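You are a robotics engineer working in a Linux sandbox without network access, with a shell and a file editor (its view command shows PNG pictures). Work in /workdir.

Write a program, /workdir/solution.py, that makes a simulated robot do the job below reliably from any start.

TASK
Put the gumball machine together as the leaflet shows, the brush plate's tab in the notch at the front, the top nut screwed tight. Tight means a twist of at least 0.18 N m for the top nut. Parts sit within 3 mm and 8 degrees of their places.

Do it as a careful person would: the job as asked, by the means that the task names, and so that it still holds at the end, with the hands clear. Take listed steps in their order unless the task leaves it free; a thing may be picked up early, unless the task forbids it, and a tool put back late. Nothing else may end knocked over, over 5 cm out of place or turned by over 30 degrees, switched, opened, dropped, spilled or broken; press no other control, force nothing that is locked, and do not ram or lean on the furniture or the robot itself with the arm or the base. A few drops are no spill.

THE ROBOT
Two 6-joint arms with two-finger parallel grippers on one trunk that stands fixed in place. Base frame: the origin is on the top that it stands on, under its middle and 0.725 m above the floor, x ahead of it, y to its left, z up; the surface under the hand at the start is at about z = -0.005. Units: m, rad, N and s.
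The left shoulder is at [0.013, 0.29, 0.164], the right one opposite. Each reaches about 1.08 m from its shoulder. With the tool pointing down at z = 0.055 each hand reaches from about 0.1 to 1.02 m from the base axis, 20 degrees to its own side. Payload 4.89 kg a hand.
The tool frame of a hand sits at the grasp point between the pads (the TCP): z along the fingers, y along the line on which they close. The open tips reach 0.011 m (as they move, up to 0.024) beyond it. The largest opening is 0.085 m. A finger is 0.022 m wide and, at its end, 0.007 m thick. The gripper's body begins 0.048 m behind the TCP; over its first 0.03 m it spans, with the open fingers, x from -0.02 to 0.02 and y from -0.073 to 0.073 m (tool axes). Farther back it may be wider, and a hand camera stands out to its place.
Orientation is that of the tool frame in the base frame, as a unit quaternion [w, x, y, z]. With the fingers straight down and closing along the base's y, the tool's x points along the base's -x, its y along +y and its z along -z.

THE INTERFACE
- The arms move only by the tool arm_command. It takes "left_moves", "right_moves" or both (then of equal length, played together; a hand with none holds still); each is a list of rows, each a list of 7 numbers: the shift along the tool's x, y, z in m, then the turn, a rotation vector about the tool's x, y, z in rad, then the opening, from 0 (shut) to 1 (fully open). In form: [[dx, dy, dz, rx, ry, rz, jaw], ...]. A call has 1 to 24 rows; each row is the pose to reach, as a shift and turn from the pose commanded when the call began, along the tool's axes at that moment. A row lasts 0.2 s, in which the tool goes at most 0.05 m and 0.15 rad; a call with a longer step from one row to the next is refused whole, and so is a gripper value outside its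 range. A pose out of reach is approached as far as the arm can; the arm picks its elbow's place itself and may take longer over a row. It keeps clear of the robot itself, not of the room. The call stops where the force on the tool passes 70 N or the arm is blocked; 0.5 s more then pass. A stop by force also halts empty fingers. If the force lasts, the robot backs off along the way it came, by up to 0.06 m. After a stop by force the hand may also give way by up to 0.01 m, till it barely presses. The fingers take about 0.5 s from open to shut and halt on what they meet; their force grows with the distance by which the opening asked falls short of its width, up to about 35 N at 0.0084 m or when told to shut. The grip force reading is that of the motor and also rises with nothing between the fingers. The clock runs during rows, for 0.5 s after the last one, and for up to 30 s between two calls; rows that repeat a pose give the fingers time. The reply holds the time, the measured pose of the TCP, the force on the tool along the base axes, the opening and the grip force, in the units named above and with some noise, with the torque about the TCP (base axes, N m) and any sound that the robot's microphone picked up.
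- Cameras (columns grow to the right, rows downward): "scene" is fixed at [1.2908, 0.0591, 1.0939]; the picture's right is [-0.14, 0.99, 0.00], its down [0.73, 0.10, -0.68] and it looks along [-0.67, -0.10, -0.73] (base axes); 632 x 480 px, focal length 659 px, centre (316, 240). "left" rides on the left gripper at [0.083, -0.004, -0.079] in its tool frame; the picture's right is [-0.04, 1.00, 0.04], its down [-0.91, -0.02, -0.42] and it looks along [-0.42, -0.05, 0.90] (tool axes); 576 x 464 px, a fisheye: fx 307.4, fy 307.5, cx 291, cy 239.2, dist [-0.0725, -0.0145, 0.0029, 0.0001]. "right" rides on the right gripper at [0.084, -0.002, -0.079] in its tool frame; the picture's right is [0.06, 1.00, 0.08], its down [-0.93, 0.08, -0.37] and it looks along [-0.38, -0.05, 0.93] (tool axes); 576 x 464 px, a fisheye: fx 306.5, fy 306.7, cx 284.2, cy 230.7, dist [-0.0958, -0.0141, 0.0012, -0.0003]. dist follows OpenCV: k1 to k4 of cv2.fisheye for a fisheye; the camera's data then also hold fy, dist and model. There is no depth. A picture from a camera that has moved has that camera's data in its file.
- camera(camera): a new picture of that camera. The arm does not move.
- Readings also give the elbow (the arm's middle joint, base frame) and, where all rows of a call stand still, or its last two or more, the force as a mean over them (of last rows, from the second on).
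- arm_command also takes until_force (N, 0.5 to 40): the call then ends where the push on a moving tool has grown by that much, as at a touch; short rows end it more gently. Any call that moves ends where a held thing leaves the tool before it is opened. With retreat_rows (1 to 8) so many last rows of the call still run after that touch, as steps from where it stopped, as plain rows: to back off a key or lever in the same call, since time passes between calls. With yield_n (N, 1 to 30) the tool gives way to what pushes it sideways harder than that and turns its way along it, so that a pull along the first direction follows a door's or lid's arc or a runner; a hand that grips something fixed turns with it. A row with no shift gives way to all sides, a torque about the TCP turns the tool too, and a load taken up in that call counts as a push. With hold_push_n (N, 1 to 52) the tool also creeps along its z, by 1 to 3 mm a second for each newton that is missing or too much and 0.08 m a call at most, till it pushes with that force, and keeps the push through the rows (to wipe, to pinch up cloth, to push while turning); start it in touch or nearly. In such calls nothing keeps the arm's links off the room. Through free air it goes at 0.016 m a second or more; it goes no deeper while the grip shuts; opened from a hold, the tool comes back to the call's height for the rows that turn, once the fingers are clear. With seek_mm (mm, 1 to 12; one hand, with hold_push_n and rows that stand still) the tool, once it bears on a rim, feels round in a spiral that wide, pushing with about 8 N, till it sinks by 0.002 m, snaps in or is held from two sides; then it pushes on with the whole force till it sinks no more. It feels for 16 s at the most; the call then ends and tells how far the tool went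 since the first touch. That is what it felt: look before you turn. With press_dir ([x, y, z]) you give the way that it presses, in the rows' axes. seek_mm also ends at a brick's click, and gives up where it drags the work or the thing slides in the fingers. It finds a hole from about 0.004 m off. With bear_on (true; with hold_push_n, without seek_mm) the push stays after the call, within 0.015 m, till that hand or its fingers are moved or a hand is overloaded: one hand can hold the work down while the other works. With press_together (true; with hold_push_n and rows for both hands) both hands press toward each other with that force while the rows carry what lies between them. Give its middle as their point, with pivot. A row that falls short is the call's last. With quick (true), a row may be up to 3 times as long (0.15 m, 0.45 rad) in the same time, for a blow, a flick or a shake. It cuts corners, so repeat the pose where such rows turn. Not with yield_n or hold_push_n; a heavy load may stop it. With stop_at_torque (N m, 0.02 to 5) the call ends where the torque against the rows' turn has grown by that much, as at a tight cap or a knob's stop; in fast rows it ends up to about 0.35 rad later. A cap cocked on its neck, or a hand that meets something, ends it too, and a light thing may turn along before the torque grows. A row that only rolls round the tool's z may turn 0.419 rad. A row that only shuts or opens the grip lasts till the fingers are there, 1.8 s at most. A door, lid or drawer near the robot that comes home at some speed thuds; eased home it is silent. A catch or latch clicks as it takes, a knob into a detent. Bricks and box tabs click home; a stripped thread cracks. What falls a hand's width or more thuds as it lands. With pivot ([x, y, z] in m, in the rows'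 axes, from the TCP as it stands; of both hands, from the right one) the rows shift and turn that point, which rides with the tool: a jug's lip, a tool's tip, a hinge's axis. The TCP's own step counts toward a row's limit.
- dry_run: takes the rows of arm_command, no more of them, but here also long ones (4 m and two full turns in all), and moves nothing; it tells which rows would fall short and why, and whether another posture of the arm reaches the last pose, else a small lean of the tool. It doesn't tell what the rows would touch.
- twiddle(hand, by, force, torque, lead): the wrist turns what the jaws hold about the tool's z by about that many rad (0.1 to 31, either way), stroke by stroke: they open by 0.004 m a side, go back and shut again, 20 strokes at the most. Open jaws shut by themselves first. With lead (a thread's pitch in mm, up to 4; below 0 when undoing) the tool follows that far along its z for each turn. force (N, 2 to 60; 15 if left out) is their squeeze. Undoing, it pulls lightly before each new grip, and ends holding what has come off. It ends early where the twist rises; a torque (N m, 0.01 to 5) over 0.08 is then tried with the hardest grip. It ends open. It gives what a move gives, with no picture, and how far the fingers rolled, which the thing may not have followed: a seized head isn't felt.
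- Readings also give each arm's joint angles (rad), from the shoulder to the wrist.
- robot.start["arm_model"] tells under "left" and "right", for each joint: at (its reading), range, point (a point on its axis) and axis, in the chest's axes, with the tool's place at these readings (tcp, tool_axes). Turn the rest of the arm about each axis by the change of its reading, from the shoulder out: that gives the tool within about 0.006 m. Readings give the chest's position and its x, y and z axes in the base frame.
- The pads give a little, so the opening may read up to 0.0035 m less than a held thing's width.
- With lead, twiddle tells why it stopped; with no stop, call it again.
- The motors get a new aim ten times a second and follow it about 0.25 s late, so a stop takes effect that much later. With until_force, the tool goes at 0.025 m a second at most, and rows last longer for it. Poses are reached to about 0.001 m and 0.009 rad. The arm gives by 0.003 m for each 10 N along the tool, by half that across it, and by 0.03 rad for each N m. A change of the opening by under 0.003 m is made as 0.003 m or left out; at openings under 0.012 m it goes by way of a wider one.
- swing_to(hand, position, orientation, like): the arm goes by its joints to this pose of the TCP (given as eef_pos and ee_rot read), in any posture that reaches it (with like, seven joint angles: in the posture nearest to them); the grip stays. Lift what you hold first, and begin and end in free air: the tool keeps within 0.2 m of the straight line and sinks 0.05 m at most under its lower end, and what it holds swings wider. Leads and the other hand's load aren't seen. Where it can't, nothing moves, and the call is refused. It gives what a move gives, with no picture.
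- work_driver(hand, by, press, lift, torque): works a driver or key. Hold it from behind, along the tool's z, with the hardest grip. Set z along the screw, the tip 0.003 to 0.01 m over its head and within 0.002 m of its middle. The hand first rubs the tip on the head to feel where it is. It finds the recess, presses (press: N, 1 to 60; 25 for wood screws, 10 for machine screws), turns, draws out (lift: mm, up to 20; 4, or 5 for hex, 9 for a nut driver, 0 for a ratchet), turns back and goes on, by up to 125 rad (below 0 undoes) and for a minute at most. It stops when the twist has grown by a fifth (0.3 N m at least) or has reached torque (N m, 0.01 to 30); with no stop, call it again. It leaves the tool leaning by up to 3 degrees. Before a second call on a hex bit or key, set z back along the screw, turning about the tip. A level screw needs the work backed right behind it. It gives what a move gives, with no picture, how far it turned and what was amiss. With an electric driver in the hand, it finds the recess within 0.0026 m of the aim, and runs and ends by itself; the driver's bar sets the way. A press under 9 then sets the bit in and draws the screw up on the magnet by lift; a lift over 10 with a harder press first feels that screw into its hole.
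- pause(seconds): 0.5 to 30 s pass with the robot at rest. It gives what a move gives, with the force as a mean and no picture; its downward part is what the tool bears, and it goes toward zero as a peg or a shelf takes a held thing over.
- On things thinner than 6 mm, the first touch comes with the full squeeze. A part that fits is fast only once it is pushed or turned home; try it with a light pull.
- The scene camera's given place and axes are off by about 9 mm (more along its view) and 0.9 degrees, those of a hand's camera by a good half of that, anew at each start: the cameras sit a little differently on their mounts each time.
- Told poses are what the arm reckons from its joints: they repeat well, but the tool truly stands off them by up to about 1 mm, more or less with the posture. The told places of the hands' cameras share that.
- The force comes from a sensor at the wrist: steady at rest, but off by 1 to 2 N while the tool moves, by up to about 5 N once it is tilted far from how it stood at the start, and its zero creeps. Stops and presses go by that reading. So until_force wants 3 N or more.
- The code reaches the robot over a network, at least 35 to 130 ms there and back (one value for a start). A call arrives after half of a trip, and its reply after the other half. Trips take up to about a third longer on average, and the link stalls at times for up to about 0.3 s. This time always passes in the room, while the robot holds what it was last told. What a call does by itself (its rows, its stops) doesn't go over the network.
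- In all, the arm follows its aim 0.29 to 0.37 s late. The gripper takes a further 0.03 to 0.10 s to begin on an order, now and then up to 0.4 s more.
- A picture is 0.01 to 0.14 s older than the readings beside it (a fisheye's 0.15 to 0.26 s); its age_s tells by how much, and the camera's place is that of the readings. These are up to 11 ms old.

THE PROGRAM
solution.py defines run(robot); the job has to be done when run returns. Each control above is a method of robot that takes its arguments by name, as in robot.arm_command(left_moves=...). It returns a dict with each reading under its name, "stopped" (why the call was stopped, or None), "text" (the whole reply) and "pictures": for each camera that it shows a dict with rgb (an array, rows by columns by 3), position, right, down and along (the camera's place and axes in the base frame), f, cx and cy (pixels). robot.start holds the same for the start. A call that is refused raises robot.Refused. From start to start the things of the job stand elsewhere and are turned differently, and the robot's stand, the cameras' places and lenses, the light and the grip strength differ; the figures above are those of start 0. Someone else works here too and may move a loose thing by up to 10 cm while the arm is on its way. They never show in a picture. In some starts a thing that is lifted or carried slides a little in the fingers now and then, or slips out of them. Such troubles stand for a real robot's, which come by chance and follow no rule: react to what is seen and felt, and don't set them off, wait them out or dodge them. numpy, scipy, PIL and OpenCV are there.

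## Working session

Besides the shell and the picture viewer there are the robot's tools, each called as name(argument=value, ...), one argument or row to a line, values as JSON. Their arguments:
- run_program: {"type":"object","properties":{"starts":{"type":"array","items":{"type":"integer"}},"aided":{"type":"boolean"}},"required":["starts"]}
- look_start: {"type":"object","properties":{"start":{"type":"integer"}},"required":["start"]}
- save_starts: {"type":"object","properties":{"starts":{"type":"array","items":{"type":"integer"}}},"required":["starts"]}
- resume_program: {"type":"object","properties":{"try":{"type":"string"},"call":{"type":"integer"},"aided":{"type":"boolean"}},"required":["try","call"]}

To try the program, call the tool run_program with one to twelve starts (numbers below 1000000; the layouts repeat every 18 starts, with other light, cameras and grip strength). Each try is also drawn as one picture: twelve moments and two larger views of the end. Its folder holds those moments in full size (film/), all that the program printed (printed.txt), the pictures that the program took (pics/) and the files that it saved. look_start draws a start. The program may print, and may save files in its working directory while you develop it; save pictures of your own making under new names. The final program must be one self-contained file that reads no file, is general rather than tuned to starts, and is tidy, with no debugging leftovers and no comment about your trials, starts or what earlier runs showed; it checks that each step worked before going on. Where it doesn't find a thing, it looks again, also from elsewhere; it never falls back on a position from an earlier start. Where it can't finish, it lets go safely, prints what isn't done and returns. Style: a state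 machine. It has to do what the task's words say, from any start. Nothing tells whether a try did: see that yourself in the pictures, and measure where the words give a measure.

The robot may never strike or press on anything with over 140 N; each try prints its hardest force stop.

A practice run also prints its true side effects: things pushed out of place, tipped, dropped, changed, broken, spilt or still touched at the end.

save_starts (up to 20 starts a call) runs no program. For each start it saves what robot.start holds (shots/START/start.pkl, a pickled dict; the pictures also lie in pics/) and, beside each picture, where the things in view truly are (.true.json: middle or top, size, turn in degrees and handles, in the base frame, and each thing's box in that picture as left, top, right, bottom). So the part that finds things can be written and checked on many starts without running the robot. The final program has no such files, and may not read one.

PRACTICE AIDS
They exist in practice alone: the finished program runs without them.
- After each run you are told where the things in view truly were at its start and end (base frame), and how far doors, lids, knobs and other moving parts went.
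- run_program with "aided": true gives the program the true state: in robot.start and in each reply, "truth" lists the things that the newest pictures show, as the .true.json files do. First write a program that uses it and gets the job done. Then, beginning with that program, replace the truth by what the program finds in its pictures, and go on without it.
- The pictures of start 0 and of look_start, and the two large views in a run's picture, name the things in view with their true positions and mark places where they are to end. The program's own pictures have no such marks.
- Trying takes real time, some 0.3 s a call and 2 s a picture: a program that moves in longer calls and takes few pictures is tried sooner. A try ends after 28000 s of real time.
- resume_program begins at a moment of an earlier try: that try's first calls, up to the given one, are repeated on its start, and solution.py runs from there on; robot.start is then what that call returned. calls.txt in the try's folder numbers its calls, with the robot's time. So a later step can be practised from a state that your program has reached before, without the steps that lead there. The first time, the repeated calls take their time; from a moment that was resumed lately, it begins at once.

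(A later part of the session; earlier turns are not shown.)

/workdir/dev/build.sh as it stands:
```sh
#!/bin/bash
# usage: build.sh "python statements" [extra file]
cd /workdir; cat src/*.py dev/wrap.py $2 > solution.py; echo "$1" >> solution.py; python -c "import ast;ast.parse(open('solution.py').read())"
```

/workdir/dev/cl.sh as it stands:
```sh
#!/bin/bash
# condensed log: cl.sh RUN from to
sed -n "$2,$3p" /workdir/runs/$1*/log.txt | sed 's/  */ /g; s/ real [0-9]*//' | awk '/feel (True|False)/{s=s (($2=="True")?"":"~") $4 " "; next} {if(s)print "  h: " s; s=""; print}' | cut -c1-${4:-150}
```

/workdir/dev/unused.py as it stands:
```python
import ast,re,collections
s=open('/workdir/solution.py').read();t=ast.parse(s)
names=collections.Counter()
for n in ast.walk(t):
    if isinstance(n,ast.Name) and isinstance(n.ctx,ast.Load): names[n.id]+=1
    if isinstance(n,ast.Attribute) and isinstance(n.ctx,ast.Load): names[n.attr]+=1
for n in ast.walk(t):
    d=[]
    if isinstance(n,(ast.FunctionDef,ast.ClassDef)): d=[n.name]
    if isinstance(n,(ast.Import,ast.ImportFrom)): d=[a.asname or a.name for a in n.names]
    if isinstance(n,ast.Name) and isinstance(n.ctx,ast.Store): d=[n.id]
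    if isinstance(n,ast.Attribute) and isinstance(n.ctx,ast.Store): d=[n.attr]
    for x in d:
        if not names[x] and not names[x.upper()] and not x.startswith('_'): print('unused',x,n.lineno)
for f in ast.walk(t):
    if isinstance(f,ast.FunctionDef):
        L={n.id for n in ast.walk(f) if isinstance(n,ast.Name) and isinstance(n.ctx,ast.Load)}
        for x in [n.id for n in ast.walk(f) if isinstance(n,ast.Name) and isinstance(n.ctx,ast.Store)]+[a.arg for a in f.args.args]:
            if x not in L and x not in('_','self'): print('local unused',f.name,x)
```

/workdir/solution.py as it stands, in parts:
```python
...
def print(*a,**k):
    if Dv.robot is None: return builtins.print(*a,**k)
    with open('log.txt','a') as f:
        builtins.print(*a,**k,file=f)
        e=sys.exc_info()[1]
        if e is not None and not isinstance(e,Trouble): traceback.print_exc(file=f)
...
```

```bash
cd /workdir && dev/cl.sh 082_start716 52 130 210; for r in 707 712 713 717; do echo == $r; dev/cl.sh 082_start$r 1 400 260 | awk '/^\[call/{st=$0} /  h: /{if(NF>7 && st !~ /PRESS/) print st, $0}'; done
```

```text
 fit base pic 38 agree 0.91 seen 2.00 shift [-0.6 -1.3 -0.3] yaw -0.3 true-est [-1. 1. -0.] tall -1 yaw 1
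[call 117 t 277] 1 APPROACH
 fit brush plate pic 39 agree 0.95 seen 1.00 shift [-1.3 0.1 0. ] yaw 0.5 true-est [ 0. 1. -1.] tall -1 yaw -0
 fit brush plate pic 40 agree 0.91 seen 1.00 shift [-0.3 -0.2 0. ] yaw -0.3 true-est [ 0. 1. -1.] tall -1 yaw -0
[call 122 t 289] 1 GRASP
 fit brush plate pic 41 agree 0.83 seen 0.77 shift [-0.1 1. 0. ] yaw 0.3 true-est [ 1. 1. -1.] tall -1 yaw -0
 hold pic 42 agree 0.78 free 0.83 slide [0.1 0.2 0.2] turn [ 0.2 0. -0.2] true-est [ 1. 1. -1.] tall +0 yaw -1
[call 130 t 298] 1 CARRY
 route [[0.23, -0.09, 0.03, 3.21], [0.23, -0.09, 0.27, 3.21], [0.32, -0.21, 0.27, -0.9]]
[call 133 t 314] 1 AIM
 SLID pic 43 agree 0.56 free 0.75 slide [-1. 0.3 -1.2] turn [-0.2 -0. 0.2] true-est [-2. 1. -5.] tall +0 yaw -0
 fit base pic 43 agree 0.00 seen 0.00 shift [0. 0. 0.] yaw 0.0 true-est [-1. 1. -1.] tall -1 yaw 1
 hold pic 44 agree 0.55 free 0.73 slide [0.1 0.1 0.2] turn [ 0. -0. -0.] true-est [-2. -0. -5.] tall +1 yaw -0
[call 136 t 316] 1 LOWER
 hold pic 45 agree 0.55 free 0.74 slide [-0.2 0. -0.3] turn [-0. -0. 0.] true-est [-2. 0. -5.] tall +0 yaw -0
  h: ~186.5 ~141.0 ~95.9 85.7 85.7 85.6 85.5 86.1 87.9 88.1 88.1 88.1 88.2 88.1 87.9 87.8 88.0 88.0 88.1 88.2 88.1 87.8 87.7 87.7 87.8 87.7 87.8 87.8 87.7 87.8 88.0 87.7 87.8 87.7 87.8 87.8 87.8 87.5 87.6 
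LOWER: the brush plate does not go down to its seat
[call 213 t 412] 1 RETRY
[call 214 t 420] 1 SIGHT
 fit base pic 48 agree 0.87 seen 1.49 shift [-0.1 0.2 -0.2] yaw 0.5 true-est [-1. 1. -1.] tall -1 yaw 0
[call 219 t 426] 1 AIM
 SLID pic 49 agree 0.70 free 0.72 slide [-5.5 -0.2 6.4] turn [-0.5 0.4 0.7] true-est [-1. -0. 2.] tall +0 yaw 0
 fit base pic 49 agree 0.86 seen 0.69 shift [-0. -0.2 0. ] yaw -0.2 true-est [-1. 1. -1.] tall -1 yaw 1
 hold pic 50 agree 0.73 free 0.73 slide [0. 0.2 0. ] turn [-0.1 -0. 0.1] true-est [-1. -1. 1.] tall +1 yaw 0
[call 222 t 429] 1 LOWER
 hold pic 51 agree 0.74 free 0.77 slide [-0.3 -0.2 -0.3] turn [-0. -0. 0.] true-est [-1. -1. 1.] tall +2 yaw 0
  h: ~185.9 ~140.8 ~96.5 80.0 
[call 229 t 450] 1 RELEASE
[call 232 t 455] 1 INSPECT
 fit base pic 54 agree 0.95 seen 2.25 shift [ 0.1 0.1 -0.3] yaw -0.3 true-est [-1. 0. -0.] tall -1 yaw 1
 sits True brush plate pic 54 agree 0.72 seen 3.0 off [ 0.2 -0.4 0. ] tilt 2.0 yaw 0.8 true-est [-2. 0. -1.] tall -1 yaw 1
[call 238 t 461] 1 NEXT
[call 238 t 461] 2 CHOOSE
 grip right (31, -3) 0 yaws 338 382 room 48 
[call 238 t 461] 2 SIGHT
 fit base pic 57 agree 0.88 seen 2.00 shift [ 0.4 0.6 -0.7] yaw 0.1 true-est [-2. -0. -0.] tall -1 yaw 0
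[call 244 t 471] 2 APPROACH
 fit rod sleeve pic 58 agree 0.92 seen 1.00 shift [ 0.8 -0.8 0. ] yaw 0.0 true-est [-1. 0. -1.] tall -0
== 707
[call 53 t 140] 0 LOWER   h: 203.3 203.1 203.4 203.1 203.2 203.2 203.1 203.0 202.4 203.1 203.1 202.5 202.9 203.2 203.2 203.3 203.3 203.5 203.2 203.1 203.0 203.1 203.0 ~160.7 ~116.2 ~71.3 70.6 
== 712
[call 78 t 203] 0 LOWER   h: 201.4 201.2 201.3 201.2 201.2 201.2 201.1 201.1 201.0 201.0 201.3 201.1 201.0 ~158.1 ~113.0 ~69.9 70.1 
== 713
[call 80 t 219] 0 LOWER   h: 202.2 202.3 202.4 202.5 202.4 202.3 202.2 202.3 202.4 202.3 202.3 202.3 202.3 202.1 202.2 ~158.7 ~114.1 ~70.3 70.1 
== 717
```

```bash
cd /workdir && cat src/a_head.py src/c_hand.py
```

```text
"""Put the gumball machine together: wheel, brush plate, sleeve, gasket, globe, lid, top nut.

The job is a state machine (class Job, at the end of the file). Below it lie, in this order:
geometry, arm kinematics and path planning, the hands, pictures, the parts' outlines and
their fit to pictures, and the search for things on the table. Units are m, rad, N and s.
"""
import contextlib
import copy
import itertools
import re
from dataclasses import dataclass, replace
from enum import Enum, auto
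from functools import cached_property

import cv2
import numpy as np
from scipy import ndimage, optimize
from scipy.spatial.transform import Rotation


class Trouble(Exception):
    """A step did not work; the state machine decides how to go on."""


# ---------------------------------------------------------------------------------------------
# Geometry
# ---------------------------------------------------------------------------------------------

MM = 0.001
DEG = np.pi / 180
UP = np.array([0.0, 0.0, 1.0])
QUARTER_TURN = np.array([[0, 1], [-1, 0]])


def frame(position=(0, 0, 0), axes=np.eye(3)):
    """A 4 x 4 pose."""
    pose = np.eye(4)
    pose[:3, :3], pose[:3, 3] = axes, position
    return pose


def rotation(vector):
    return cv2.Rodrigues(np.asarray(vector, float))[0]


def rotation_vector(axes):
    return Rotation.from_matrix(axes).as_rotvec()


def inverse(pose):
    return frame(-pose[:3, :3].T @ pose[:3, 3], pose[:3, :3].T)


def apply(pose, points):
    return np.asarray(points) @ pose[:3, :3].T + pose[:3, 3]


def shifted(pose, shift):
    return frame(shift) @ pose


def turned(pose, vector, about):
    """The pose turned by a rotation vector about a point, both in the base frame."""
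    axes = rotation(vector)
    return frame(about - axes @ about, axes) @ pose


def upright(position, yaw=0.0):
    return frame(position, rotation(yaw * UP))


def yaw_of(pose):
    return np.arctan2(pose[1, 0], pose[0, 0])


def tilt_of(pose):
    return np.arccos(np.clip(pose[2, 2], -1, 1))


def heading(angle):
    """Level unit vectors with these azimuths."""
    return np.stack([np.cos(angle), np.sin(angle), np.zeros_like(angle, float)], -1)


def azimuth(vector):
    return np.arctan2(vector[..., 1], vector[..., 0])


def wrap(angle):
    return (angle + np.pi) % (2 * np.pi) - np.pi


def length(vectors):
    return np.linalg.norm(vectors, axis=-1)


def unit(vectors):
    return vectors / (length(vectors)[..., None] + 1e-12)


def all_round(count):
    return np.arange(count) * 2 * np.pi / count


# ---------------------------------------------------------------------------------------------
# The hands
# ---------------------------------------------------------------------------------------------

class Link:
    """The way to the robot; it keeps the newest readings."""

    def __init__(self, robot):
        self.robot, self.readings = robot, robot.start

    def call(self, control, **arguments):
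        try:
            reply = getattr(self.robot, control)(**arguments)
        except self.robot.Refused as refusal:
            raise Trouble(f"{control} was refused: {refusal}") from refusal
        if "left_eef_pos" in reply:
            self.readings = reply
        return reply


class Hand:
    """One arm with its gripper and camera; load is the thing that it holds, in the tool frame."""

    ROWS_PER_CALL = 24

    def __init__(self, link, side):
        self.link, self.side = link, side
        self.arm = Kinematics(side, link.readings)
        self.opening = MAX_OPENING
        self.load = None
        self.mount = inverse(self.pose()) @ told_pose(link.readings["pictures"][side])
        self.lens = Lens(link.readings["pictures"][side])

    def read(self, name):
        return np.array(self.link.readings[f"{self.side}_{name}"], float)

    def pose(self):
        return frame(self.read("eef_pos"), Rotation.from_quat(np.roll(self.read("ee_rot"), -1)).as_matrix())

    def joints(self):
        return np.delete(self.read("joint angles"), 2)

    def stance(self):
        return min((self.arm.stance_of(self.pose(), backward) for backward in (False, True)),
                   key=lambda stance: abs(wrap(self.arm.mirror * stance[SWING] - self.joints()[0])))

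    def shut(self):
        return self.read("width") < 0.0015

    def carried(self):
        """The load in the base frame."""
        return replace(self.load, pose=self.pose() @ self.load.pose)

    def shape(self, opening=None):
        return hand_balls(self.read("width") if opening is None else opening, self.mount[:3, 3])

    def load_shape(self):
        return self.load.balls() if self.load else np.zeros((0, 4))

    def balls(self):
        """Balls (x, y, z, radius) that cover the arm with its foot and its load."""
        centres, radii = self.arm.balls(self.stance()[None], np.concatenate([self.shape(), self.load_shape()]))
        foot = [(*self.arm.shoulder[:2], 0.1, 0.07), (*self.arm.shoulder[:2], 0.03, 0.09)]
        return np.concatenate([foot, np.column_stack([centres[0], radii])])

    def rows(self, poses):
        steps = [inverse(self.pose()) @ pose for pose in poses]
        return [[*map(float, step[:3, 3]), *map(float, rotation_vector(step[:3, :3])),
                 float(self.opening / MAX_OPENING)] for step in steps]

    def play(self, poses, **options):
        """Go through the poses, one to a row; whether a stop that the options ask for ended it early."""
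        for batch in np.array_split(np.array(poses), -(-len(poses) // self.ROWS_PER_CALL)):
            stopped = self.link.call("arm_command", **{f"{self.side}_moves": self.rows(batch)}, **options)["stopped"]
            if self.load and self.shut():
                raise Trouble(f"the {self.load.part.name} slipped out of the fingers")
            if stopped and not options:
                raise Trouble(stopped)
            if stopped:
                return True
            give = 0.012 + 0.0005 * options.get("until_force", 0)
            if length(self.pose()[:3, 3] - batch[-1][:3, 3]) > give and "hold_push_n" not in options:
                raise Trouble(f"the {self.side} arm fell short")
        return False

    def line_to(self, goal, speed=0.1):
        start = self.pose()
        shift, turn = goal[:3, 3] - start[:3, 3], rotation_vector(goal[:3, :3] @ start[:3, :3].T)
        count = int(max(length(shift) / (0.2 * speed), length(turn) / 0.1)) + 1
        return [frame(start[:3, 3] + share * shift, rotation(share * turn) @ start[:3, :3])
                for share in np.arange(1, count + 1) / count]

    def move(self, goal, speed=0.1, rest=0, **options):
        """Go to a pose in a straight line, and rest there for so many rows."""
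        return self.play(self.line_to(goal, speed) + [goal] * rest, **options)

    def feel(self, shift, force):
        """Move slowly by the shift; whether a push of that force ended the move early."""
        speed = max(0.012, length(shift) / 4.6)
        return self.move(shifted(self.pose(), shift), speed, until_force=force)

    def stances_for(self, places):
        """The stances that bring the load's foot to these places (x, y, z, the hand's yaw and lean)."""
        yaws, leans = places[:, 3], places[:, 4]
        return self.arm.stance(places[:, :3] - tool_axes(yaws, leans) @ self.load.position, yaws, leans)

    def follow(self, path, to_stances=np.asarray):
        """Go along a path, slowing to a rest at each corner; a hand that is rolled aside is first set straight."""
        poses, speed = self.line_to(self.arm.pose(to_stances(np.array(path))[0])), 0.13 if self.load else 0.2
        for first, second in itertools.pairwise(path):
            stances = to_stances(np.linspace(first, second, 21))
            tcp, axes = self.arm.tool(stances)
            turns = rotation_vector(axes[1:] @ axes[:-1].transpose(0, 2, 1))
            count = int(20 * max(length(np.diff(tcp, axis=0)).max() / (0.2 * speed),
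                                 length(turns).max() / (0.65 * speed),
                                 np.abs(np.diff(stances[:, SWING])).max() / (0.5 * speed))) + 1
            shares = np.cumsum([0.5] + [1] * (count - 1) + [0.35, 0.15, 0]) / count
            poses += map(self.arm.pose, to_stances(first + np.outer(shares, second - first)))
        self.play(poses + poses[-1:])

    def swing_to(self, stance):
        pose = self.arm.pose(stance)
        self.link.call("swing_to", hand=self.side, position=pose[:3, 3].tolist(),
                       orientation=np.roll(Rotation.from_matrix(pose[:3, :3]).as_quat(), 1).tolist(),
                       like=np.insert(self.arm.joints(stance[None])[0][0], 2, 0).tolist())

    def grip(self, opening):
        """Ask for an opening; the opening that the fingers reach."""
        self.opening = float(np.clip(opening, 0, MAX_OPENING))
        self.play([self.pose()] * 2)
        return float(self.read("width"))
```

```bash
cd /workdir && cat src/*.py > solution.py && python dev/unused.py; awk 'length>120' solution.py | wc -l; grep -n -i -E 'truth|open\(|pickle|start [0-9]|layout|trial|debug|TODO|run [0-9]|earlier' solution.py; grep -n 'print(' solution.py; python -c "import solution; print('ok')"; rm -rf __pycache__
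```

```text
local unused edges eye
0
1978:            print(f"{self.state.name}: {trouble}")
2116:                print(f"the {part.name} is not where it was")
2475:        print("not fitted: " + ", ".join(missing) if missing else "the gumball machine is put together")
ok
```

```bash
cd /workdir && cp solution.py bak/solution_083.py && md5sum solution.py
```

```text
fd0f71eeec45645eab930b8a1fff4bfb  solution.py
```

run_program(
  starts=[726,727,728,729,730,731,732,733,734,735,736,737],
)

```text
start 726: the program ran to its end; ended at 1073 s after 463 calls; force stops 0; side effects: none; picture: runs/083_start726/film.png
truly, at the start (base frame, m): candy wheel middle [0.766, -0.24, 0.008], turned 168.0 degrees; brush plate middle [0.643, 0.028, 0.003], turned -16.0 degrees; rod sleeve middle [0.778, -0.092, 0.034], turned 170.0 degrees; gasket middle [0.573, -0.559, -0.002], turned 88.0 degrees; globe middle [0.666, 0.158, 0.052], turned -12.0 degrees; gumball machine lid middle [0.606, -0.377, 0.01], turned 14.0 degrees; top nut middle [0.443, -0.095, 0.006], turned 174.0 degrees; gumball machine base middle [0.623, -0.177, 0.108], turned 103.0 degrees; leaflet middle [0.291, -0.401, 0.123], turned 91.0 degrees
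truly, at the end (base frame, m): candy wheel middle [0.617, -0.178, 0.078], turned -135.0 degrees; brush plate middle [0.632, -0.174, 0.085], turned 105.0 degrees; rod sleeve middle [0.616, -0.178, 0.133], turned 165.0 degrees; gasket middle [0.617, -0.178, 0.069], turned 110.0 degrees; globe middle [0.617, -0.177, 0.13], turned -29.0 degrees; gumball machine lid middle [0.617, -0.178, 0.196], turned -46.0 degrees; top nut middle [0.617, -0.178, 0.223], turned -40.0 degrees; leaflet middle [0.291, -0.401, 0.123], turned 91.0 degrees
GRASP: the globe slipped out of the fingers
the top nut is not where it was
the top nut is not where it was
the gumball machine is put together

start 727: the program ran to its end; ended at 970 s after 384 calls; force stops 0; side effects: none; picture: runs/083_start727/film.png
truly, at the start (base frame, m): candy wheel middle [0.471, 0.114, 0.008], turned -160.0 degrees; brush plate middle [0.107, 0.06, 0.003], turned -89.0 degrees; rod sleeve middle [0.38, -0.009, 0.034], turned -150.0 degrees; gasket middle [-0.02, -0.168, -0.002], turned -37.0 degrees; globe middle [0.569, 0.221, 0.051], turned -57.0 degrees; gumball machine lid middle [0.207, 0.298, 0.01], turned 108.0 degrees; top nut middle [0.388, 0.221, 0.006], turned -72.0 degrees; thumb nut middle [0.528, 0.587, 0.008], turned -75.0 degrees; thumb nut middle [0.573, 0.626, 0.008], turned -80.0 degrees; scrap tray middle [0.639, 0.536, 0.007], turned 38.0 degrees; thumb nut middle [0.631, 0.674, 0.008], turned -95.0 degrees; leaflet middle [0.547, 0.857, 0.123], turned 45.0 degrees; clamp plate middle [0.703, 0.758, 0.002], turned 104.0 degrees
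truly, at the end (base frame, m): candy wheel middle [0.269, 0.092, 0.078], turned -139.0 degrees; brush plate middle [0.283, 0.095, 0.084], turned 101.0 degrees; rod sleeve middle [0.269, 0.092, 0.132], turned -134.0 degrees; gasket middle [0.269, 0.093, 0.068], turned -53.0 degrees; globe middle [0.267, 0.092, 0.128], turned -51.0 degrees; gumball machine lid middle [0.268, 0.092, 0.194], turned 106.0 degrees; top nut middle [0.268, 0.092, 0.221], turned -174.0 degrees
the globe is not where it was
the gumball machine is put together

start 728: the program ran to its end; ended at 520 s after 268 calls; force stops 0; side effects: none; picture: runs/083_start728/film.png
truly, at the start (base frame, m): candy wheel middle [0.16, 0.651, 0.004], turned -121.0 degrees; brush plate middle [0.198, 0.315, -0.001], turned -176.0 degrees; rod sleeve middle [0.257, 0.852, 0.031], turned -130.0 degrees; gasket middle [0.159, 0.846, -0.006], turned -106.0 degrees; globe middle [0.158, 0.148, 0.049], turned -172.0 degrees; gumball machine lid middle [0.34, 0.686, 0.006], turned 154.0 degrees; top nut middle [0.342, 0.241, 0.002], turned 68.0 degrees; thumb nut middle [0.404, -0.049, 0.004], turned 157.0 degrees; thumb nut middle [0.415, -0.099, 0.004], turned -180.0 degrees; thumb nut middle [0.406, -0.164, 0.004], turned 179.0 degrees; leaflet middle [0.593, -0.246, 0.122], turned -91.0 degrees; scrap tray middle [0.241, -0.058, 0.004], turned -83.0 degrees; clamp plate middle [0.404, -0.273, -0.002], turned -91.0 degrees; leaflet middle [0.568, 0.791, 0.122], turned -104.0 degrees
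truly, at the end (base frame, m): candy wheel middle [0.264, 0.474, 0.077], turned -109.0 degrees; brush plate middle [0.25, 0.479, 0.083], turned -112.0 degrees; rod sleeve middle [0.264, 0.474, 0.133], turned -145.0 degrees; gasket middle [0.265, 0.474, 0.067], turned -114.0 degrees; globe middle [0.158, 0.148, 0.049], turned -172.0 degrees; gumball machine lid middle [0.34, 0.686, 0.006], turned 154.0 degrees; top nut middle [0.342, 0.241, 0.002], turned 68.0 degrees; gumball machine base middle [0.259, 0.477, 0.107], turned -112.0 degrees
SIGHT: no free way for the left arm
SEEK: no place to look from
SEEK: no place to look from
SEEK: no place to look from
SEEK: no place to look from
not fitted: globe, lid, top nut

start 729: the program ran to its end; ended at 834 s after 344 calls; force stops 0; side effects: none; picture: runs/083_start729/film.png
truly, at the start (base frame, m): candy wheel middle [0.321, -0.019, 0.006], turned -38.0 degrees; brush plate middle [0.539, -0.08, 0.0], turned 128.0 degrees; rod sleeve middle [0.531, -0.503, 0.035], turned 107.0 degrees; gasket middle [0.701, -0.483, -0.005], turned 106.0 degrees; globe middle [0.203, 0.046, 0.054], turned 154.0 degrees; gumball machine lid middle [0.552, -0.335, 0.008], turned -60.0 degrees; top nut middle [0.26, -0.27, 0.004], turned 37.0 degrees; leaflet middle [0.394, -0.552, 0.118], turned 133.0 degrees; gumball machine base middle [0.408, -0.214, 0.115], turned 140.0 degrees
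truly, at the end (base frame, m): candy wheel middle [0.404, -0.22, 0.083], turned -100.0 degrees; brush plate middle [0.415, -0.207, 0.089], turned 140.0 degrees; rod sleeve middle [0.404, -0.22, 0.142], turned 144.0 degrees; gasket middle [0.404, -0.22, 0.072], turned 137.0 degrees; globe middle [0.403, -0.219, 0.139], turned 109.0 degrees; gumball machine lid middle [0.404, -0.219, 0.211], turned -45.0 degrees; top nut middle [0.404, -0.219, 0.241], turned -62.0 degrees; scrap tray middle [0.071, 0.189, 0.004], turned 122.0 degrees
the gumball machine is put together

start 730: the program ran to its end; ended at 988 s after 406 calls; force stops 0; side effects: none; picture: runs/083_start730/film.png
truly, at the start (base frame, m): candy wheel middle [0.824, -0.325, 0.015], turned -128.0 degrees; brush plate middle [0.696, 0.003, 0.009], turned -176.0 degrees; rod sleeve middle [0.416, -0.477, 0.045], turned -154.0 degrees; gasket middle [0.637, -0.533, 0.004], turned -130.0 degrees; globe middle [0.738, 0.166, 0.065], turned 2.0 degrees; gumball machine lid middle [0.581, -0.351, 0.017], turned -46.0 degrees; top nut middle [0.466, 0.051, 0.013], turned -118.0 degrees; gumball machine base middle [0.623, -0.164, 0.129], turned 32.0 degrees; leaflet middle [0.274, -0.419, 0.135], turned 86.0 degrees; thumb nut middle [0.503, 0.376, 0.013], turned -7.0 degrees; scrap tray middle [0.66, 0.365, 0.012], turned 94.0 degrees
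truly, at the end (base frame, m): candy wheel middle [0.619, -0.157, 0.096], turned 151.0 degrees; brush plate middle [0.629, -0.173, 0.103], turned 33.0 degrees; rod sleeve middle [0.619, -0.158, 0.158], turned -116.0 degrees; gasket middle [0.619, -0.159, 0.084], turned -92.0 degrees; globe middle [0.62, -0.159, 0.154], turned -21.0 degrees; gumball machine lid middle [0.619, -0.158, 0.23], turned -24.0 degrees; top nut middle [0.62, -0.158, 0.261], turned 110.0 degrees; leaflet middle [0.274, -0.419, 0.135], turned 86.0 degrees
the gasket is not where it was
the gumball machine is put together

start 731: the program ran to its end; ended at 1039 s after 440 calls; force stops 0; side effects: none; picture: runs/083_start731/film.png
truly, at the start (base frame, m): candy wheel middle [0.785, -0.389, 0.013], turned 82.0 degrees; brush plate middle [0.716, -0.132, 0.007], turned 140.0 degrees; rod sleeve middle [0.678, -0.449, 0.041], turned -48.0 degrees; gasket middle [0.583, -0.579, 0.002], turned -88.0 degrees; globe middle [0.623, 0.093, 0.06], turned 6.0 degrees; gumball machine lid middle [0.539, -0.447, 0.015], turned 3.0 degrees; top nut middle [0.619, -0.14, 0.011], turned 78.0 degrees; gumball machine base middle [0.598, -0.25, 0.121], turned 89.0 degrees; leaflet middle [0.288, -0.438, 0.133], turned 94.0 degrees
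truly, at the end (base frame, m): candy wheel middle [0.592, -0.25, 0.089], turned -31.0 degrees; brush plate middle [0.61, -0.25, 0.096], turned 88.0 degrees; rod sleeve middle [0.592, -0.25, 0.149], turned -70.0 degrees; gasket middle [0.593, -0.249, 0.079], turned -65.0 degrees; globe middle [0.593, -0.251, 0.145], turned -32.0 degrees; gumball machine lid middle [0.592, -0.251, 0.217], turned 31.0 degrees; top nut middle [0.592, -0.25, 0.247], turned -103.0 degrees; leaflet middle [0.288, -0.438, 0.133], turned 94.0 degrees; gumball machine base middle [0.598, -0.25, 0.121], turned 89.0 degrees
the gumball machine is put together

start 732: the program ran to its end; ended at 892 s after 373 calls; force stops 0; side effects: none; picture: runs/083_start732/film.png
truly, at the start (base frame, m): candy wheel middle [0.253, 0.481, 0.013], turned 106.0 degrees; brush plate middle [0.22, 0.115, 0.008], turned -93.0 degrees; rod sleeve middle [0.36, 0.407, 0.04], turned 86.0 degrees; gasket middle [0.245, 0.655, 0.003], turned -143.0 degrees; globe middle [0.198, -0.024, 0.057], turned 178.0 degrees; gumball machine lid middle [0.42, 0.256, 0.015], turned 175.0 degrees; top nut middle [0.319, 0.195, 0.011], turned -151.0 degrees; leaflet middle [0.562, 0.599, 0.141], turned -85.0 degrees; gumball machine base middle [0.274, 0.303, 0.114], turned -79.0 degrees; thumb nut middle [0.41, -0.24, 0.012], turned 148.0 degrees
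truly, at the end (base frame, m): candy wheel middle [0.28, 0.304, 0.085], turned 41.0 degrees; brush plate middle [0.265, 0.301, 0.091], turned -80.0 degrees; rod sleeve middle [0.28, 0.304, 0.14], turned 69.0 degrees; gasket middle [0.28, 0.305, 0.075], turned 143.0 degrees; globe middle [0.28, 0.304, 0.137], turned -113.0 degrees; gumball machine lid middle [0.28, 0.304, 0.204], turned -171.0 degrees; top nut middle [0.28, 0.304, 0.231], turned 116.0 degrees
the gumball machine is put together

start 733: the program ran to its end; ended at 957 s after 404 calls; force stops 0; side effects: none; picture: runs/083_start733/film.png
truly, at the start (base frame, m): candy wheel middle [0.84, -0.054, 0.011], turned -133.0 degrees; brush plate middle [0.806, 0.057, 0.006], turned -89.0 degrees; rod sleeve middle [0.821, -0.338, 0.037], turned 127.0 degrees; gasket middle [0.727, -0.433, 0.001], turned 24.0 degrees; globe middle [0.634, 0.244, 0.055], turned 49.0 degrees; gumball machine lid middle [0.613, -0.285, 0.013], turned -1.0 degrees; top nut middle [0.642, 0.066, 0.009], turned 135.0 degrees; leaflet middle [0.403, -0.401, 0.132], turned 92.0 degrees; gumball machine base middle [0.653, -0.078, 0.111], turned 82.0 degrees; scrap tray middle [0.653, 0.456, 0.009], turned 71.0 degrees; thumb nut middle [0.438, 0.446, 0.011], turned 8.0 degrees; thumb nut middle [0.449, 0.501, 0.011], turned -36.0 degrees
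truly, at the end (base frame, m): candy wheel middle [0.648, -0.076, 0.082], turned 84.0 degrees; brush plate middle [0.663, -0.078, 0.088], turned 82.0 degrees; rod sleeve middle [0.648, -0.076, 0.136], turned 147.0 degrees; gasket middle [0.647, -0.076, 0.072], turned 53.0 degrees; globe middle [0.648, -0.078, 0.133], turned 29.0 degrees; gumball machine lid middle [0.648, -0.077, 0.2], turned 21.0 degrees; top nut middle [0.648, -0.077, 0.227], turned 174.0 degrees; leaflet middle [0.403, -0.401, 0.132], turned 92.0 degrees
GRASP: the globe slipped out of the fingers
the gumball machine is put together

start 734: the program ran to its end; ended at 893 s after 355 calls; force stops 0; side effects: none; picture: runs/083_start734/film.png
truly, at the start (base frame, m): candy wheel middle [0.131, -0.277, 0.008], turned 150.0 degrees; brush plate middle [0.231, -0.104, 0.002], turned 4.0 degrees; rod sleeve middle [0.258, -0.392, 0.037], turned 134.0 degrees; gasket middle [0.413, -0.405, -0.003], turned 110.0 degrees; globe middle [0.175, 0.105, 0.056], turned 54.0 degrees; gumball machine lid middle [0.565, -0.251, 0.01], turned -44.0 degrees; top nut middle [0.149, -0.125, 0.006], turned 37.0 degrees; leaflet middle [0.272, -0.65, 0.132], turned 132.0 degrees; gumball machine base middle [0.321, -0.209, 0.118], turned 130.0 degrees
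truly, at the end (base frame, m): candy wheel middle [0.317, -0.214, 0.085], turned 9.0 degrees; brush plate middle [0.33, -0.203, 0.092], turned 130.0 degrees; rod sleeve middle [0.316, -0.214, 0.145], turned 179.0 degrees; gasket middle [0.316, -0.212, 0.074], turned 140.0 degrees; globe middle [0.315, -0.213, 0.142], turned 3.0 degrees; gumball machine lid middle [0.316, -0.213, 0.215], turned -36.0 degrees; top nut middle [0.316, -0.213, 0.245], turned -160.0 degrees
the gumball machine is put together

start 735: the program ran to its end; ended at 1004 s after 457 calls; force stops 0; side effects: none; picture: runs/083_start735/film.png
truly, at the start (base frame, m): candy wheel middle [0.435, 0.321, 0.011], turned -13.0 degrees; brush plate middle [0.187, 0.288, 0.005], turned -14.0 degrees; rod sleeve middle [0.295, 0.557, 0.04], turned 67.0 degrees; gasket middle [0.397, 0.773, 0.0], turned -30.0 degrees; globe middle [0.282, 0.103, 0.059], turned -64.0 degrees; gumball machine lid middle [0.451, 0.548, 0.013], turned 163.0 degrees; top nut middle [0.424, 0.236, 0.009], turned 136.0 degrees; thumb nut middle [0.417, -0.15, 0.009], turned -151.0 degrees; thumb nut middle [0.398, -0.195, 0.009], turned -155.0 degrees; scrap tray middle [0.279, -0.144, 0.008], turned -100.0 degrees; thumb nut middle [0.398, -0.267, 0.009], turned 141.0 degrees; leaflet middle [0.58, -0.354, 0.134], turned -95.0 degrees
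truly, at the end (base frame, m): candy wheel middle [0.314, 0.413, 0.089], turned 5.0 degrees; brush plate middle [0.3, 0.421, 0.096], turned -115.0 degrees; rod sleeve middle [0.314, 0.413, 0.149], turned 34.0 degrees; gasket middle [0.314, 0.412, 0.078], turned -52.0 degrees; globe middle [0.314, 0.412, 0.146], turned -4.0 degrees; gumball machine lid middle [0.314, 0.413, 0.219], turned 152.0 degrees; top nut middle [0.313, 0.413, 0.249], turned 82.0 degrees; gumball machine base middle [0.307, 0.416, 0.121], turned -115.0 degrees; scrap tray middle [0.279, -0.144, 0.008], turned -100.0 degrees; thumb nut middle [0.417, -0.15, 0.009], turned -151.0 degrees; thumb nut middle [0.398, -0.195, 0.009], turned -155.0 degrees
INSPECT: the globe does not show in its place
the gumball machine is put together

start 736: the program ran to its end; ended at 1036 s after 439 calls; force stops 0; side effects: none; picture: runs/083_start736/film.png
truly, at the start (base frame, m): candy wheel middle [0.376, -0.098, 0.009], turned -7.0 degrees; brush plate middle [0.398, 0.164, 0.004], turned 96.0 degrees; rod sleeve middle [0.367, -0.206, 0.035], turned 161.0 degrees; gasket middle [0.037, -0.227, 0.0], turned -45.0 degrees; globe middle [0.446, 0.365, 0.052], turned 10.0 degrees; gumball machine lid middle [0.136, -0.067, 0.011], turned -130.0 degrees; top nut middle [0.294, 0.284, 0.008], turned -19.0 degrees; scrap tray middle [0.608, 0.502, 0.009], turned 51.0 degrees; thumb nut middle [0.533, 0.607, 0.009], turned -83.0 degrees; thumb nut middle [0.492, 0.564, 0.009], turned -38.0 degrees; thumb nut middle [0.571, 0.662, 0.009], turned -35.0 degrees; clamp plate middle [0.647, 0.735, 0.003], turned 50.0 degrees; gumball machine base middle [0.275, 0.063, 0.108], turned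 24.0 degrees; leaflet middle [0.483, 0.833, 0.132], turned 50.0 degrees; new rubber ring middle [0.863, 0.738, 0.004], turned -40.0 degrees
truly, at the end (base frame, m): candy wheel middle [0.272, 0.068, 0.079], turned 23.0 degrees; brush plate middle [0.279, 0.055, 0.085], turned 26.0 degrees; rod sleeve middle [0.273, 0.068, 0.132], turned -159.0 degrees; gasket middle [0.273, 0.068, 0.069], turned -80.0 degrees; globe middle [0.272, 0.067, 0.129], turned 0.0 degrees; gumball machine lid middle [0.272, 0.068, 0.194], turned -114.0 degrees; top nut middle [0.273, 0.068, 0.221], turned -47.0 degrees; gumball machine base middle [0.275, 0.063, 0.108], turned 24.0 degrees; leaflet middle [-0.176, 0.061, 0.132], turned 51.0 degrees
INSPECT: the brush plate does not show in its place
the gumball machine is put together

start 737: the program ran to its end; ended at 1065 s after 414 calls; force stops 0; side effects: none; picture: runs/083_start737/film.png
truly, at the start (base frame, m): candy wheel middle [0.595, -0.124, 0.01], turned 39.0 degrees; brush plate middle [0.726, -0.482, 0.005], turned 22.0 degrees; rod sleeve middle [0.789, -0.344, 0.037], turned -48.0 degrees; gasket middle [0.581, -0.643, 0.0], turned 141.0 degrees; globe middle [0.738, 0.021, 0.055], turned 100.0 degrees; gumball machine lid middle [0.563, -0.411, 0.012], turned -4.0 degrees; top nut middle [0.47, -0.192, 0.008], turned 87.0 degrees; gumball machine base middle [0.616, -0.273, 0.112], turned 140.0 degrees; leaflet middle [0.3, -0.435, 0.121], turned 93.0 degrees; thumb nut middle [0.509, 0.271, 0.01], turned -10.0 degrees; thumb nut middle [0.507, 0.326, 0.01], turned -59.0 degrees; scrap tray middle [0.698, 0.272, 0.008], turned 81.0 degrees
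truly, at the end (base frame, m): candy wheel middle [0.612, -0.279, 0.082], turned 19.0 degrees; brush plate middle [0.622, -0.267, 0.088], turned 140.0 degrees; rod sleeve middle [0.613, -0.278, 0.138], turned -41.0 degrees; gasket middle [0.613, -0.279, 0.072], turned 178.0 degrees; globe middle [0.611, -0.279, 0.134], turned 78.0 degrees; gumball machine lid middle [0.613, -0.279, 0.202], turned 31.0 degrees; top nut middle [0.612, -0.278, 0.229], turned 106.0 degrees; leaflet middle [0.3, -0.435, 0.121], turned 93.0 degrees; gumball machine base middle [0.616, -0.274, 0.112], turned 140.0 degrees
the top nut is not where it was
the gumball machine is put together
```

```bash
cd /workdir && tail -25 runs/083_start728/calls.txt | cut -c1-200; cat src/b_plan.py; dev/build.sh ""
```

```text
244 463.1 s arm_command
245 464.2 s arm_command
246 467.4 s arm_command
247 470.5 s arm_command
248 474.7 s arm_command
249 475.7 s arm_command
250 479.0 s arm_command
251 482.1 s arm_command
252 486.2 s arm_command
253 487.3 s arm_command
254 490.5 s arm_command
255 493.6 s arm_command
256 497.9 s arm_command
257 498.9 s arm_command
258 502.2 s arm_command
259 505.2 s arm_command
260 509.4 s arm_command
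261 510.5 s arm_command
262 512.9 s arm_command
263 514.6 s arm_command
264 514.6 s camera
265 516.6 s arm_command
266 516.6 s camera
267 519.5 s arm_command
268 519.5 s camera

# ---------------------------------------------------------------------------------------------
# Arm kinematics and path planning
#
# A "stance" is (swing, reach, height, turn, lean): the azimuth of the arm's plane, the place of
# the wrist in that plane, the azimuth (from that plane) toward which the hand's back leans, and
# that lean. With a positive lean the hand's camera comes to stand over the finger tips.
# ---------------------------------------------------------------------------------------------

UPPER_ARM, FOREARM, WRIST_SIDE, WRIST_OUT, WRIST_TO_TCP = 0.425, 0.392, 0.134, 0.1, 0.242
SWING, REACH, HEIGHT, TURN, LEAN = range(5)
STANCE_METRES = np.array([0.6, 1.0, 1.0, 0.22, 0.26])
MAX_OPENING = 0.085
PAD_HALF_WIDTH, PAD_TIP = 0.011, 0.0235

# Balls that cover an arm: share of the upper arm, of the forearm, offset sideways and along
# the second wrist axis, radius.
ARM_BALLS = np.array(
    [(0, 0, side, 0, 0.083 if 0.08 < side < 0.15 else 0.063) for side in (0.0, 0.05, 0.1, 0.138, 0.158)]
    + [(along, 0, 0.138, 0, 0.043 if 0.3 < along < 0.75 else 0.055) for along in np.linspace(0.1, 0.9, 16)]
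    + [(1, 0, side, 0, 0.068) for side in (0.155, 0.11, 0.06, 0.02)]
    + [(1, along, 0.007, 0, 0.046 if along > 0.2 else 0.058) for along in np.linspace(0.14, 0.88, 8)]
    + [(1, 0.95, -0.028, 0, 0.048)] + [(1, 1, side, 0, 0.05) for side in (-0.022, 0.03, 0.08)]
    + [(1, 1, WRIST_SIDE - 0.02, -0.035, 0.048)] + [(1, 1, WRIST_SIDE, out, 0.05) for out in (-0.028, 0.015, 0.055)])
SHOULDER_BALLS, UPPER_BALLS, FOREARM_BALLS = 5, 21, 30

# Balls (x, y, z, radius) that cover the mast between the arms.
MAST_BALLS = np.array(
    [(0, 0, 0.03, 0.06), (0.04, 0, 0.08, 0.04), (-0.05, 0, 0.09, 0.04), (-0.09, 0, 0.09, 0.04)]
    + [(-0.01 - 0.165 * up, 0, 0.09 + 0.69 * up, 0.023) for up in np.linspace(0, 1, 28)]
    + [(-0.13, y, 0.85, 0.07) for y in (-0.05, 0.05)])


def tool_axes(yaw, lean):
    """Tool axes (columns) of a hand whose back leans toward the azimuth yaw."""
    yaw, lean = np.broadcast_arrays(yaw, lean)
    back, cos, sin = heading(yaw), np.cos(lean)[..., None], np.sin(lean)[..., None]
    return np.stack([sin * UP - cos * back, heading(yaw + np.pi / 2), -sin * back - cos * UP], -1)


def raised(stances, rise):
    return stances + rise * np.eye(5)[HEIGHT]


def pad_tip(opening):
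    """How far the finger tips reach beyond the TCP; they swing on links of 57 mm."""
    return PAD_TIP - 0.057 + np.sqrt(0.057 ** 2 - (opening / 2 - 0.0052) ** 2)


def finger_solids(opening):
    """Corners (tool frame) of convex bodies that cover what a hand's camera sees of the hand."""
    half, tip = opening / 2, pad_tip(opening) + 0.0005
    pad = 0.0115, [(half, tip), (half + 0.008, tip), (half + 0.014, tip - 0.005),
                   (half + 0.014, tip - 0.04), (half, tip - 0.04)]
    inner_link = 0.02, [(half + 0.003, tip - 0.038), (half + 0.016, tip - 0.038), (0.025, -0.065), (0.003, -0.06)]
    outer_link = 0.012, [(half + 0.01, tip - 0.041), (half + 0.032, tip - 0.044), (0.064 + half / 4, -0.066),
                         (0.02, -0.08)]
    palm = 0.016, [(0, -0.047), (0.03, -0.047), (0.06, -0.08), (0, -0.08)]
    return [np.array([(x, side * y, z) for x in (-depth, depth) for y, z in corners])
            for depth, corners in (pad, inner_link, outer_link, palm) for side in (1, -1)]


def hand_balls(opening, camera):
    """Balls (x, y, z, radius) in the tool frame that cover a hand; the pads come last."""
    half = opening / 2
    balls = [(0, 0, z, 0.05) for z in (-0.262, -0.23, -0.195, -0.16)]
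    balls += [(0, 0, -0.122, 0.045), (0, 0, -0.072, 0.03), (-0.044, 0, -0.098, 0.028),
              (camera[0], camera[1], camera[2] - 0.022, 0.026)]
    for y, z, radius in ((0.05, -0.08, 0.026), (0.05, -0.055, 0.026), (half + 0.018, -0.03, 0.023),
                         (half + 0.006, -0.008, 0.015), (half + 0.005, 0.011, 0.016)):
        balls += [(0, y, z, radius), (0, -y, z, radius)]
    return np.array(balls)


class Kinematics:
    """One arm; the left one is the mirror image of the right one."""

    def __init__(self, side, start):
        model = start["arm_model"][side]
        self.mirror = 1 if side == "right" else -1
        self.shoulder = np.add(model["point"][0], start["chest position"])
        self.limits = np.delete(model["range"], 2, 0) + [0.07, -0.07]

    def stance(self, tcp, yaw, lean, backward=False):
        """Stances that put the TCP at these places; all arguments broadcast."""
        wrist = tcp - WRIST_TO_TCP * tool_axes(yaw, lean)[..., 2]
        out = (wrist - self.shoulder)[..., :2]
        reach = np.sqrt(np.maximum(length(out) ** 2 - WRIST_SIDE ** 2, 0)) * (-1 if backward else 1)
        swing = wrap(azimuth(out) - self.mirror * np.arctan2(WRIST_SIDE, reach))
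        return np.stack(np.broadcast_arrays(swing, reach, wrist[..., 2], wrap(yaw - swing), lean), -1)

    def stance_of(self, pose, backward=False):
        lean = np.arctan2(pose[2, 0], -pose[2, 2])
        return self.stance(pose[:3, 3], azimuth(pose[:3, 1]) - np.pi / 2, lean, backward)

    def tool(self, stances):
        """TCP and tool axes."""
        swing, reach, height, turn, lean = np.moveaxis(stances, -1, 0)
        axes = tool_axes(swing + turn, lean)
        wrist = (self.shoulder * [1, 1, 0] + reach[..., None] * heading(swing) + height[..., None] * UP
                 + self.mirror * WRIST_SIDE * heading(swing + np.pi / 2))
        return wrist + WRIST_TO_TCP * axes[..., 2], axes

    def pose(self, stance):
        return frame(*self.tool(stance))

    def joints(self, stances):
        """Joint angles of stances (N x 5), and their ease: how far within the arm's range they lie."""
        swing, reach, height, turn, lean = stances.T
        axes = tool_axes(self.mirror * turn, lean)
        pitch = np.arctan2(-axes[:, 0, 2], -axes[:, 2, 2])
        outward = np.stack([np.cos(pitch), 0 * pitch, -np.sin(pitch)], -1)
        ahead = reach - WRIST_OUT * outward[:, 0]
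        above = height - WRIST_OUT * outward[:, 2] - self.shoulder[2]
        bend = (ahead ** 2 + above ** 2 - UPPER_ARM ** 2 - FOREARM ** 2) / (2 * UPPER_ARM * FOREARM)
        elbow = np.arccos(np.clip(bend, -1, 1))
        lift = np.arctan2(ahead, above) - np.arctan2(FOREARM * np.sin(elbow),
                                                     UPPER_ARM + FOREARM * np.cos(elbow))
        roll = np.arctan2(np.sum(outward * axes[..., 1], -1), -np.sum(outward * axes[..., 0], -1))
        joints = np.stack([self.mirror * swing, lift, elbow, lift + elbow - pitch,
                           np.arccos(axes[:, 1, 2]), roll], -1)
        inside = np.min(np.minimum(joints - self.limits[:, 0], self.limits[:, 1] - joints), -1)
        return joints, np.min([inside, elbow - 0.3, np.abs(reach) - 0.06, 2.47 - joints[:, 4]], 0)

    def balls(self, stances, in_tool):
        """Centres (N x B x 3) and radii of the balls that cover the arm and ride on its tool."""
        joints, _ = self.joints(stances)
        ahead = heading(stances[:, SWING])

        def in_plane(angle):
            return np.sin(angle)[:, None] * ahead + np.cos(angle)[:, None] * UP

        forearm = joints[:, 1] + joints[:, 2]
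        links = np.stack([UPPER_ARM * in_plane(joints[:, 1]), FOREARM * in_plane(forearm),
                          self.mirror * heading(stances[:, SWING] + np.pi / 2),
                          in_plane(forearm - joints[:, 3] + np.pi / 2)], 1)
        tcp, axes = self.tool(stances)
        centres = np.concatenate([self.shoulder + ARM_BALLS[:, :4] @ links,
                                  tcp[:, None] + in_tool[:, :3] @ axes.transpose(0, 2, 1)], 1)
        return centres, np.concatenate([ARM_BALLS[:, 4], in_tool[:, 3]])


def ball_gaps(centres, others, radii):
    """Distance of each centre (N x B x 3) from the nearest of other balls (M x 3 or N x M x 3)."""
    squares = (np.sum(centres ** 2, -1)[..., None] + np.sum(others ** 2, -1)[..., None, :]
               - 2 * centres @ np.swapaxes(others, -1, -2))
    return np.min(np.sqrt(np.maximum(squares, 0)) - radii, -1)


class Space:
    """The free room of one arm, with paths through it.

    posts are upright cylinders (x, y, radius, top, whether the gripper is meant to come close);
    solids are convex, each given by its planes (outward normal, offset); balls cover the rest of
    the robot; load covers what the hand holds; swing is where the arm stands now.
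    """

    CLUTTER_HEIGHT = 0.045

    def __init__(self, arm, swing, hand, load, table, posts, solids, balls):
        self.arm, self.table, self.solids = arm, table, solids
        self.in_tool = np.concatenate([hand, load])
        self.posts = posts
        self.balls = np.concatenate([balls, MAST_BALLS])
        self.load_from = len(ARM_BALLS) + len(hand)
        self.random = np.random.default_rng(0)
        self.swings = [self.last_swing(swing, sense) for sense in (-1, 1)]

    def last_swing(self, swing, sense):
        """How far the arm can swing before its shoulder meets something."""
        stances = np.outer(swing + sense * all_round(120), np.eye(5)[SWING]) + (0, 0.4, 0.6, 0, 0)
        gaps = self.gaps(stances)[:, :SHOULDER_BALLS].min(1)
        return stances[np.append(np.flatnonzero(gaps < min(0.004, gaps[0] - 0.001)), -1)[0], SWING]

    def clearance(self, stances):
        """The least of the arm's ease and its gaps to anything else."""
        shape, stances = np.shape(stances)[:-1], np.reshape(stances, (-1, 5))
        result = np.where(np.searchsorted(self.swings, stances[:, SWING]) == 1, self.arm.joints(stances)[1], -1)
        reached = np.flatnonzero(result > -0.1)
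        for first in range(0, len(reached), 200):
            batch = reached[first:first + 200]
            result[batch] = np.minimum(result[batch], self.gaps(stances[batch]).min(1))
        return result.reshape(shape)

    def gaps(self, stances):
        centres, radii = self.arm.balls(stances, self.in_tool)
        gaps = ball_gaps(centres, self.balls[:, :3], self.balls[:, 3])

        def limit(balls, distance):
            gaps[:, balls] = np.minimum(gaps[:, balls], distance)

        for x, y, radius, top, close in self.posts:
            balls = slice(len(ARM_BALLS) + 4 if close else None)
            aside, above = length(centres[:, balls, :2] - (x, y)) - radius, centres[:, balls, 2] - top
            limit(balls, np.hypot(np.maximum(aside, 0), np.maximum(above, 0)))
        for planes in self.solids:
            limit(slice(None), np.max(centres @ planes[:, :3].T - planes[:, 3], -1))
        links, hand = slice(SHOULDER_BALLS, len(ARM_BALLS)), slice(len(ARM_BALLS), self.load_from - 4)
        limit(links, centres[:, links, 2] - self.table - self.CLUTTER_HEIGHT)
        limit(hand, centres[:, hand, 2] - self.table + 0.04)
        limit(slice(self.load_from, None), centres[:, self.load_from:, 2] - self.table)
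        wrist, gripper = slice(FOREARM_BALLS, None), slice(len(ARM_BALLS) + 4, None)
        foot = self.arm.shoulder - np.outer([0.06, 0.13], UP)
        limit(wrist, ball_gaps(centres[:, wrist], foot, np.array([0.075, 0.1])))
        limit(wrist, ball_gaps(centres[:, wrist], centres[:, :UPPER_BALLS], radii[:UPPER_BALLS]))
        forearm = slice(UPPER_BALLS, FOREARM_BALLS + 3)
        limit(gripper, ball_gaps(centres[:, gripper], centres[:, forearm], radii[forearm]))
        gaps -= radii
        gaps[:, :SHOULDER_BALLS + 2] *= 4       # the shoulder moves on a fixed circle: it needs less room
        return gaps

    @staticmethod
    def line(start, goal, step=0.012):
        count = int(length((goal - start) * STANCE_METRES) / step) + 2
        return np.linspace(start, goal, count)

    def checker(self, start, goal, berth):
        """A test of stances on a way between two ends, near which the berth may be narrower."""
        ends = np.array([start, goal])
        room = self.clearance(ends)

        def passable(stances):
            apart = length((stances[:, None] - ends) * STANCE_METRES)
            needed = np.where(apart < 0.05, room, np.maximum(room, 0) + 0.25 * (apart - 0.05)).min(1) - 0.003
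            return (np.all(np.abs(np.diff(stances, axis=0)) < 1)
                    and np.all((self.clearance(stances) >= np.minimum(berth, needed)) | (apart[:, 0] < 0.02)))
        return passable

    def path(self, start, goal):
        """Stances from start to goal with as wide a berth as can be had, or None."""
        if self.clearance(goal) < -0.05 or self.gaps(goal[None]).min() < 0:
            return None

        def free(first, second):
            return passable(self.line(first, second))

        for berth, search in ((0.04, self.arch), (0.025, self.arch), (0.025, self.tree),
                              (0.012, self.arch), (0.012, self.tree), (0.002, self.tree)):
            passable = self.checker(start, goal, berth)
            path = search(start, goal, free)
            if path:
                return self.shortened(path, free)
        return None

    @staticmethod
    def arch(start, goal, free):
        """Up, across and down, as low as will do; a hand that leans less turns more freely."""
        for lean, rise in itertools.product((90 * DEG, 49 * DEG), (0.0, 0.05, 0.1, 0.16, 0.22)):
            first, last = start.copy(), goal.copy()
            first[HEIGHT] = last[HEIGHT] = max(start[HEIGHT], goal[HEIGHT]) + rise
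            first[LEAN], last[LEAN] = min(start[LEAN], lean), min(goal[LEAN], lean)
            if free(first, last) and free(start, first) and free(last, goal):
                return [start, first, last, goal]
        return None

    def tree(self, start, goal, free):
        """Two random trees, grown from both ends till they meet."""
        low, high = np.minimum(start, goal), np.maximum(start, goal)
        low = np.minimum(low, [low[SWING] - 0.7, 0.15, 0.3, -2.9, 35 * DEG])
        high = np.maximum(high, [high[SWING] + 0.7, 0.75, 0.72, 2.9, 0])
        trees = [[[start]], [[goal]]]
        for attempt in range(500):
            target = self.random.uniform(low, high)
            tips = {}
            for which in (attempt % 2, 1 - attempt % 2):
                branches = trees[which]
                apart = length((np.array([branch[-1] for branch in branches]) - target) * STANCE_METRES)
                branch = branches[np.argmin(apart)]
                for stance in self.line(branch[-1], target, 0.08)[1:]:
                    if not free(branch[-1], stance):
                        break
                    branch = branch + [stance]
                    branches.append(branch)
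                tips[which], target = branch, branch[-1]
            if np.allclose(tips[0][-1], tips[1][-1]):
                return tips[0] + tips[1][-2::-1]
        return None

    @staticmethod
    def shortened(path, free):
        kept, here = [path[0]], 0
        while here < len(path) - 1:
            here = next(there for there in range(len(path) - 1, here, -1)
                        if there == here + 1 or free(path[here], path[there]))
            kept.append(path[here])
        return kept
```

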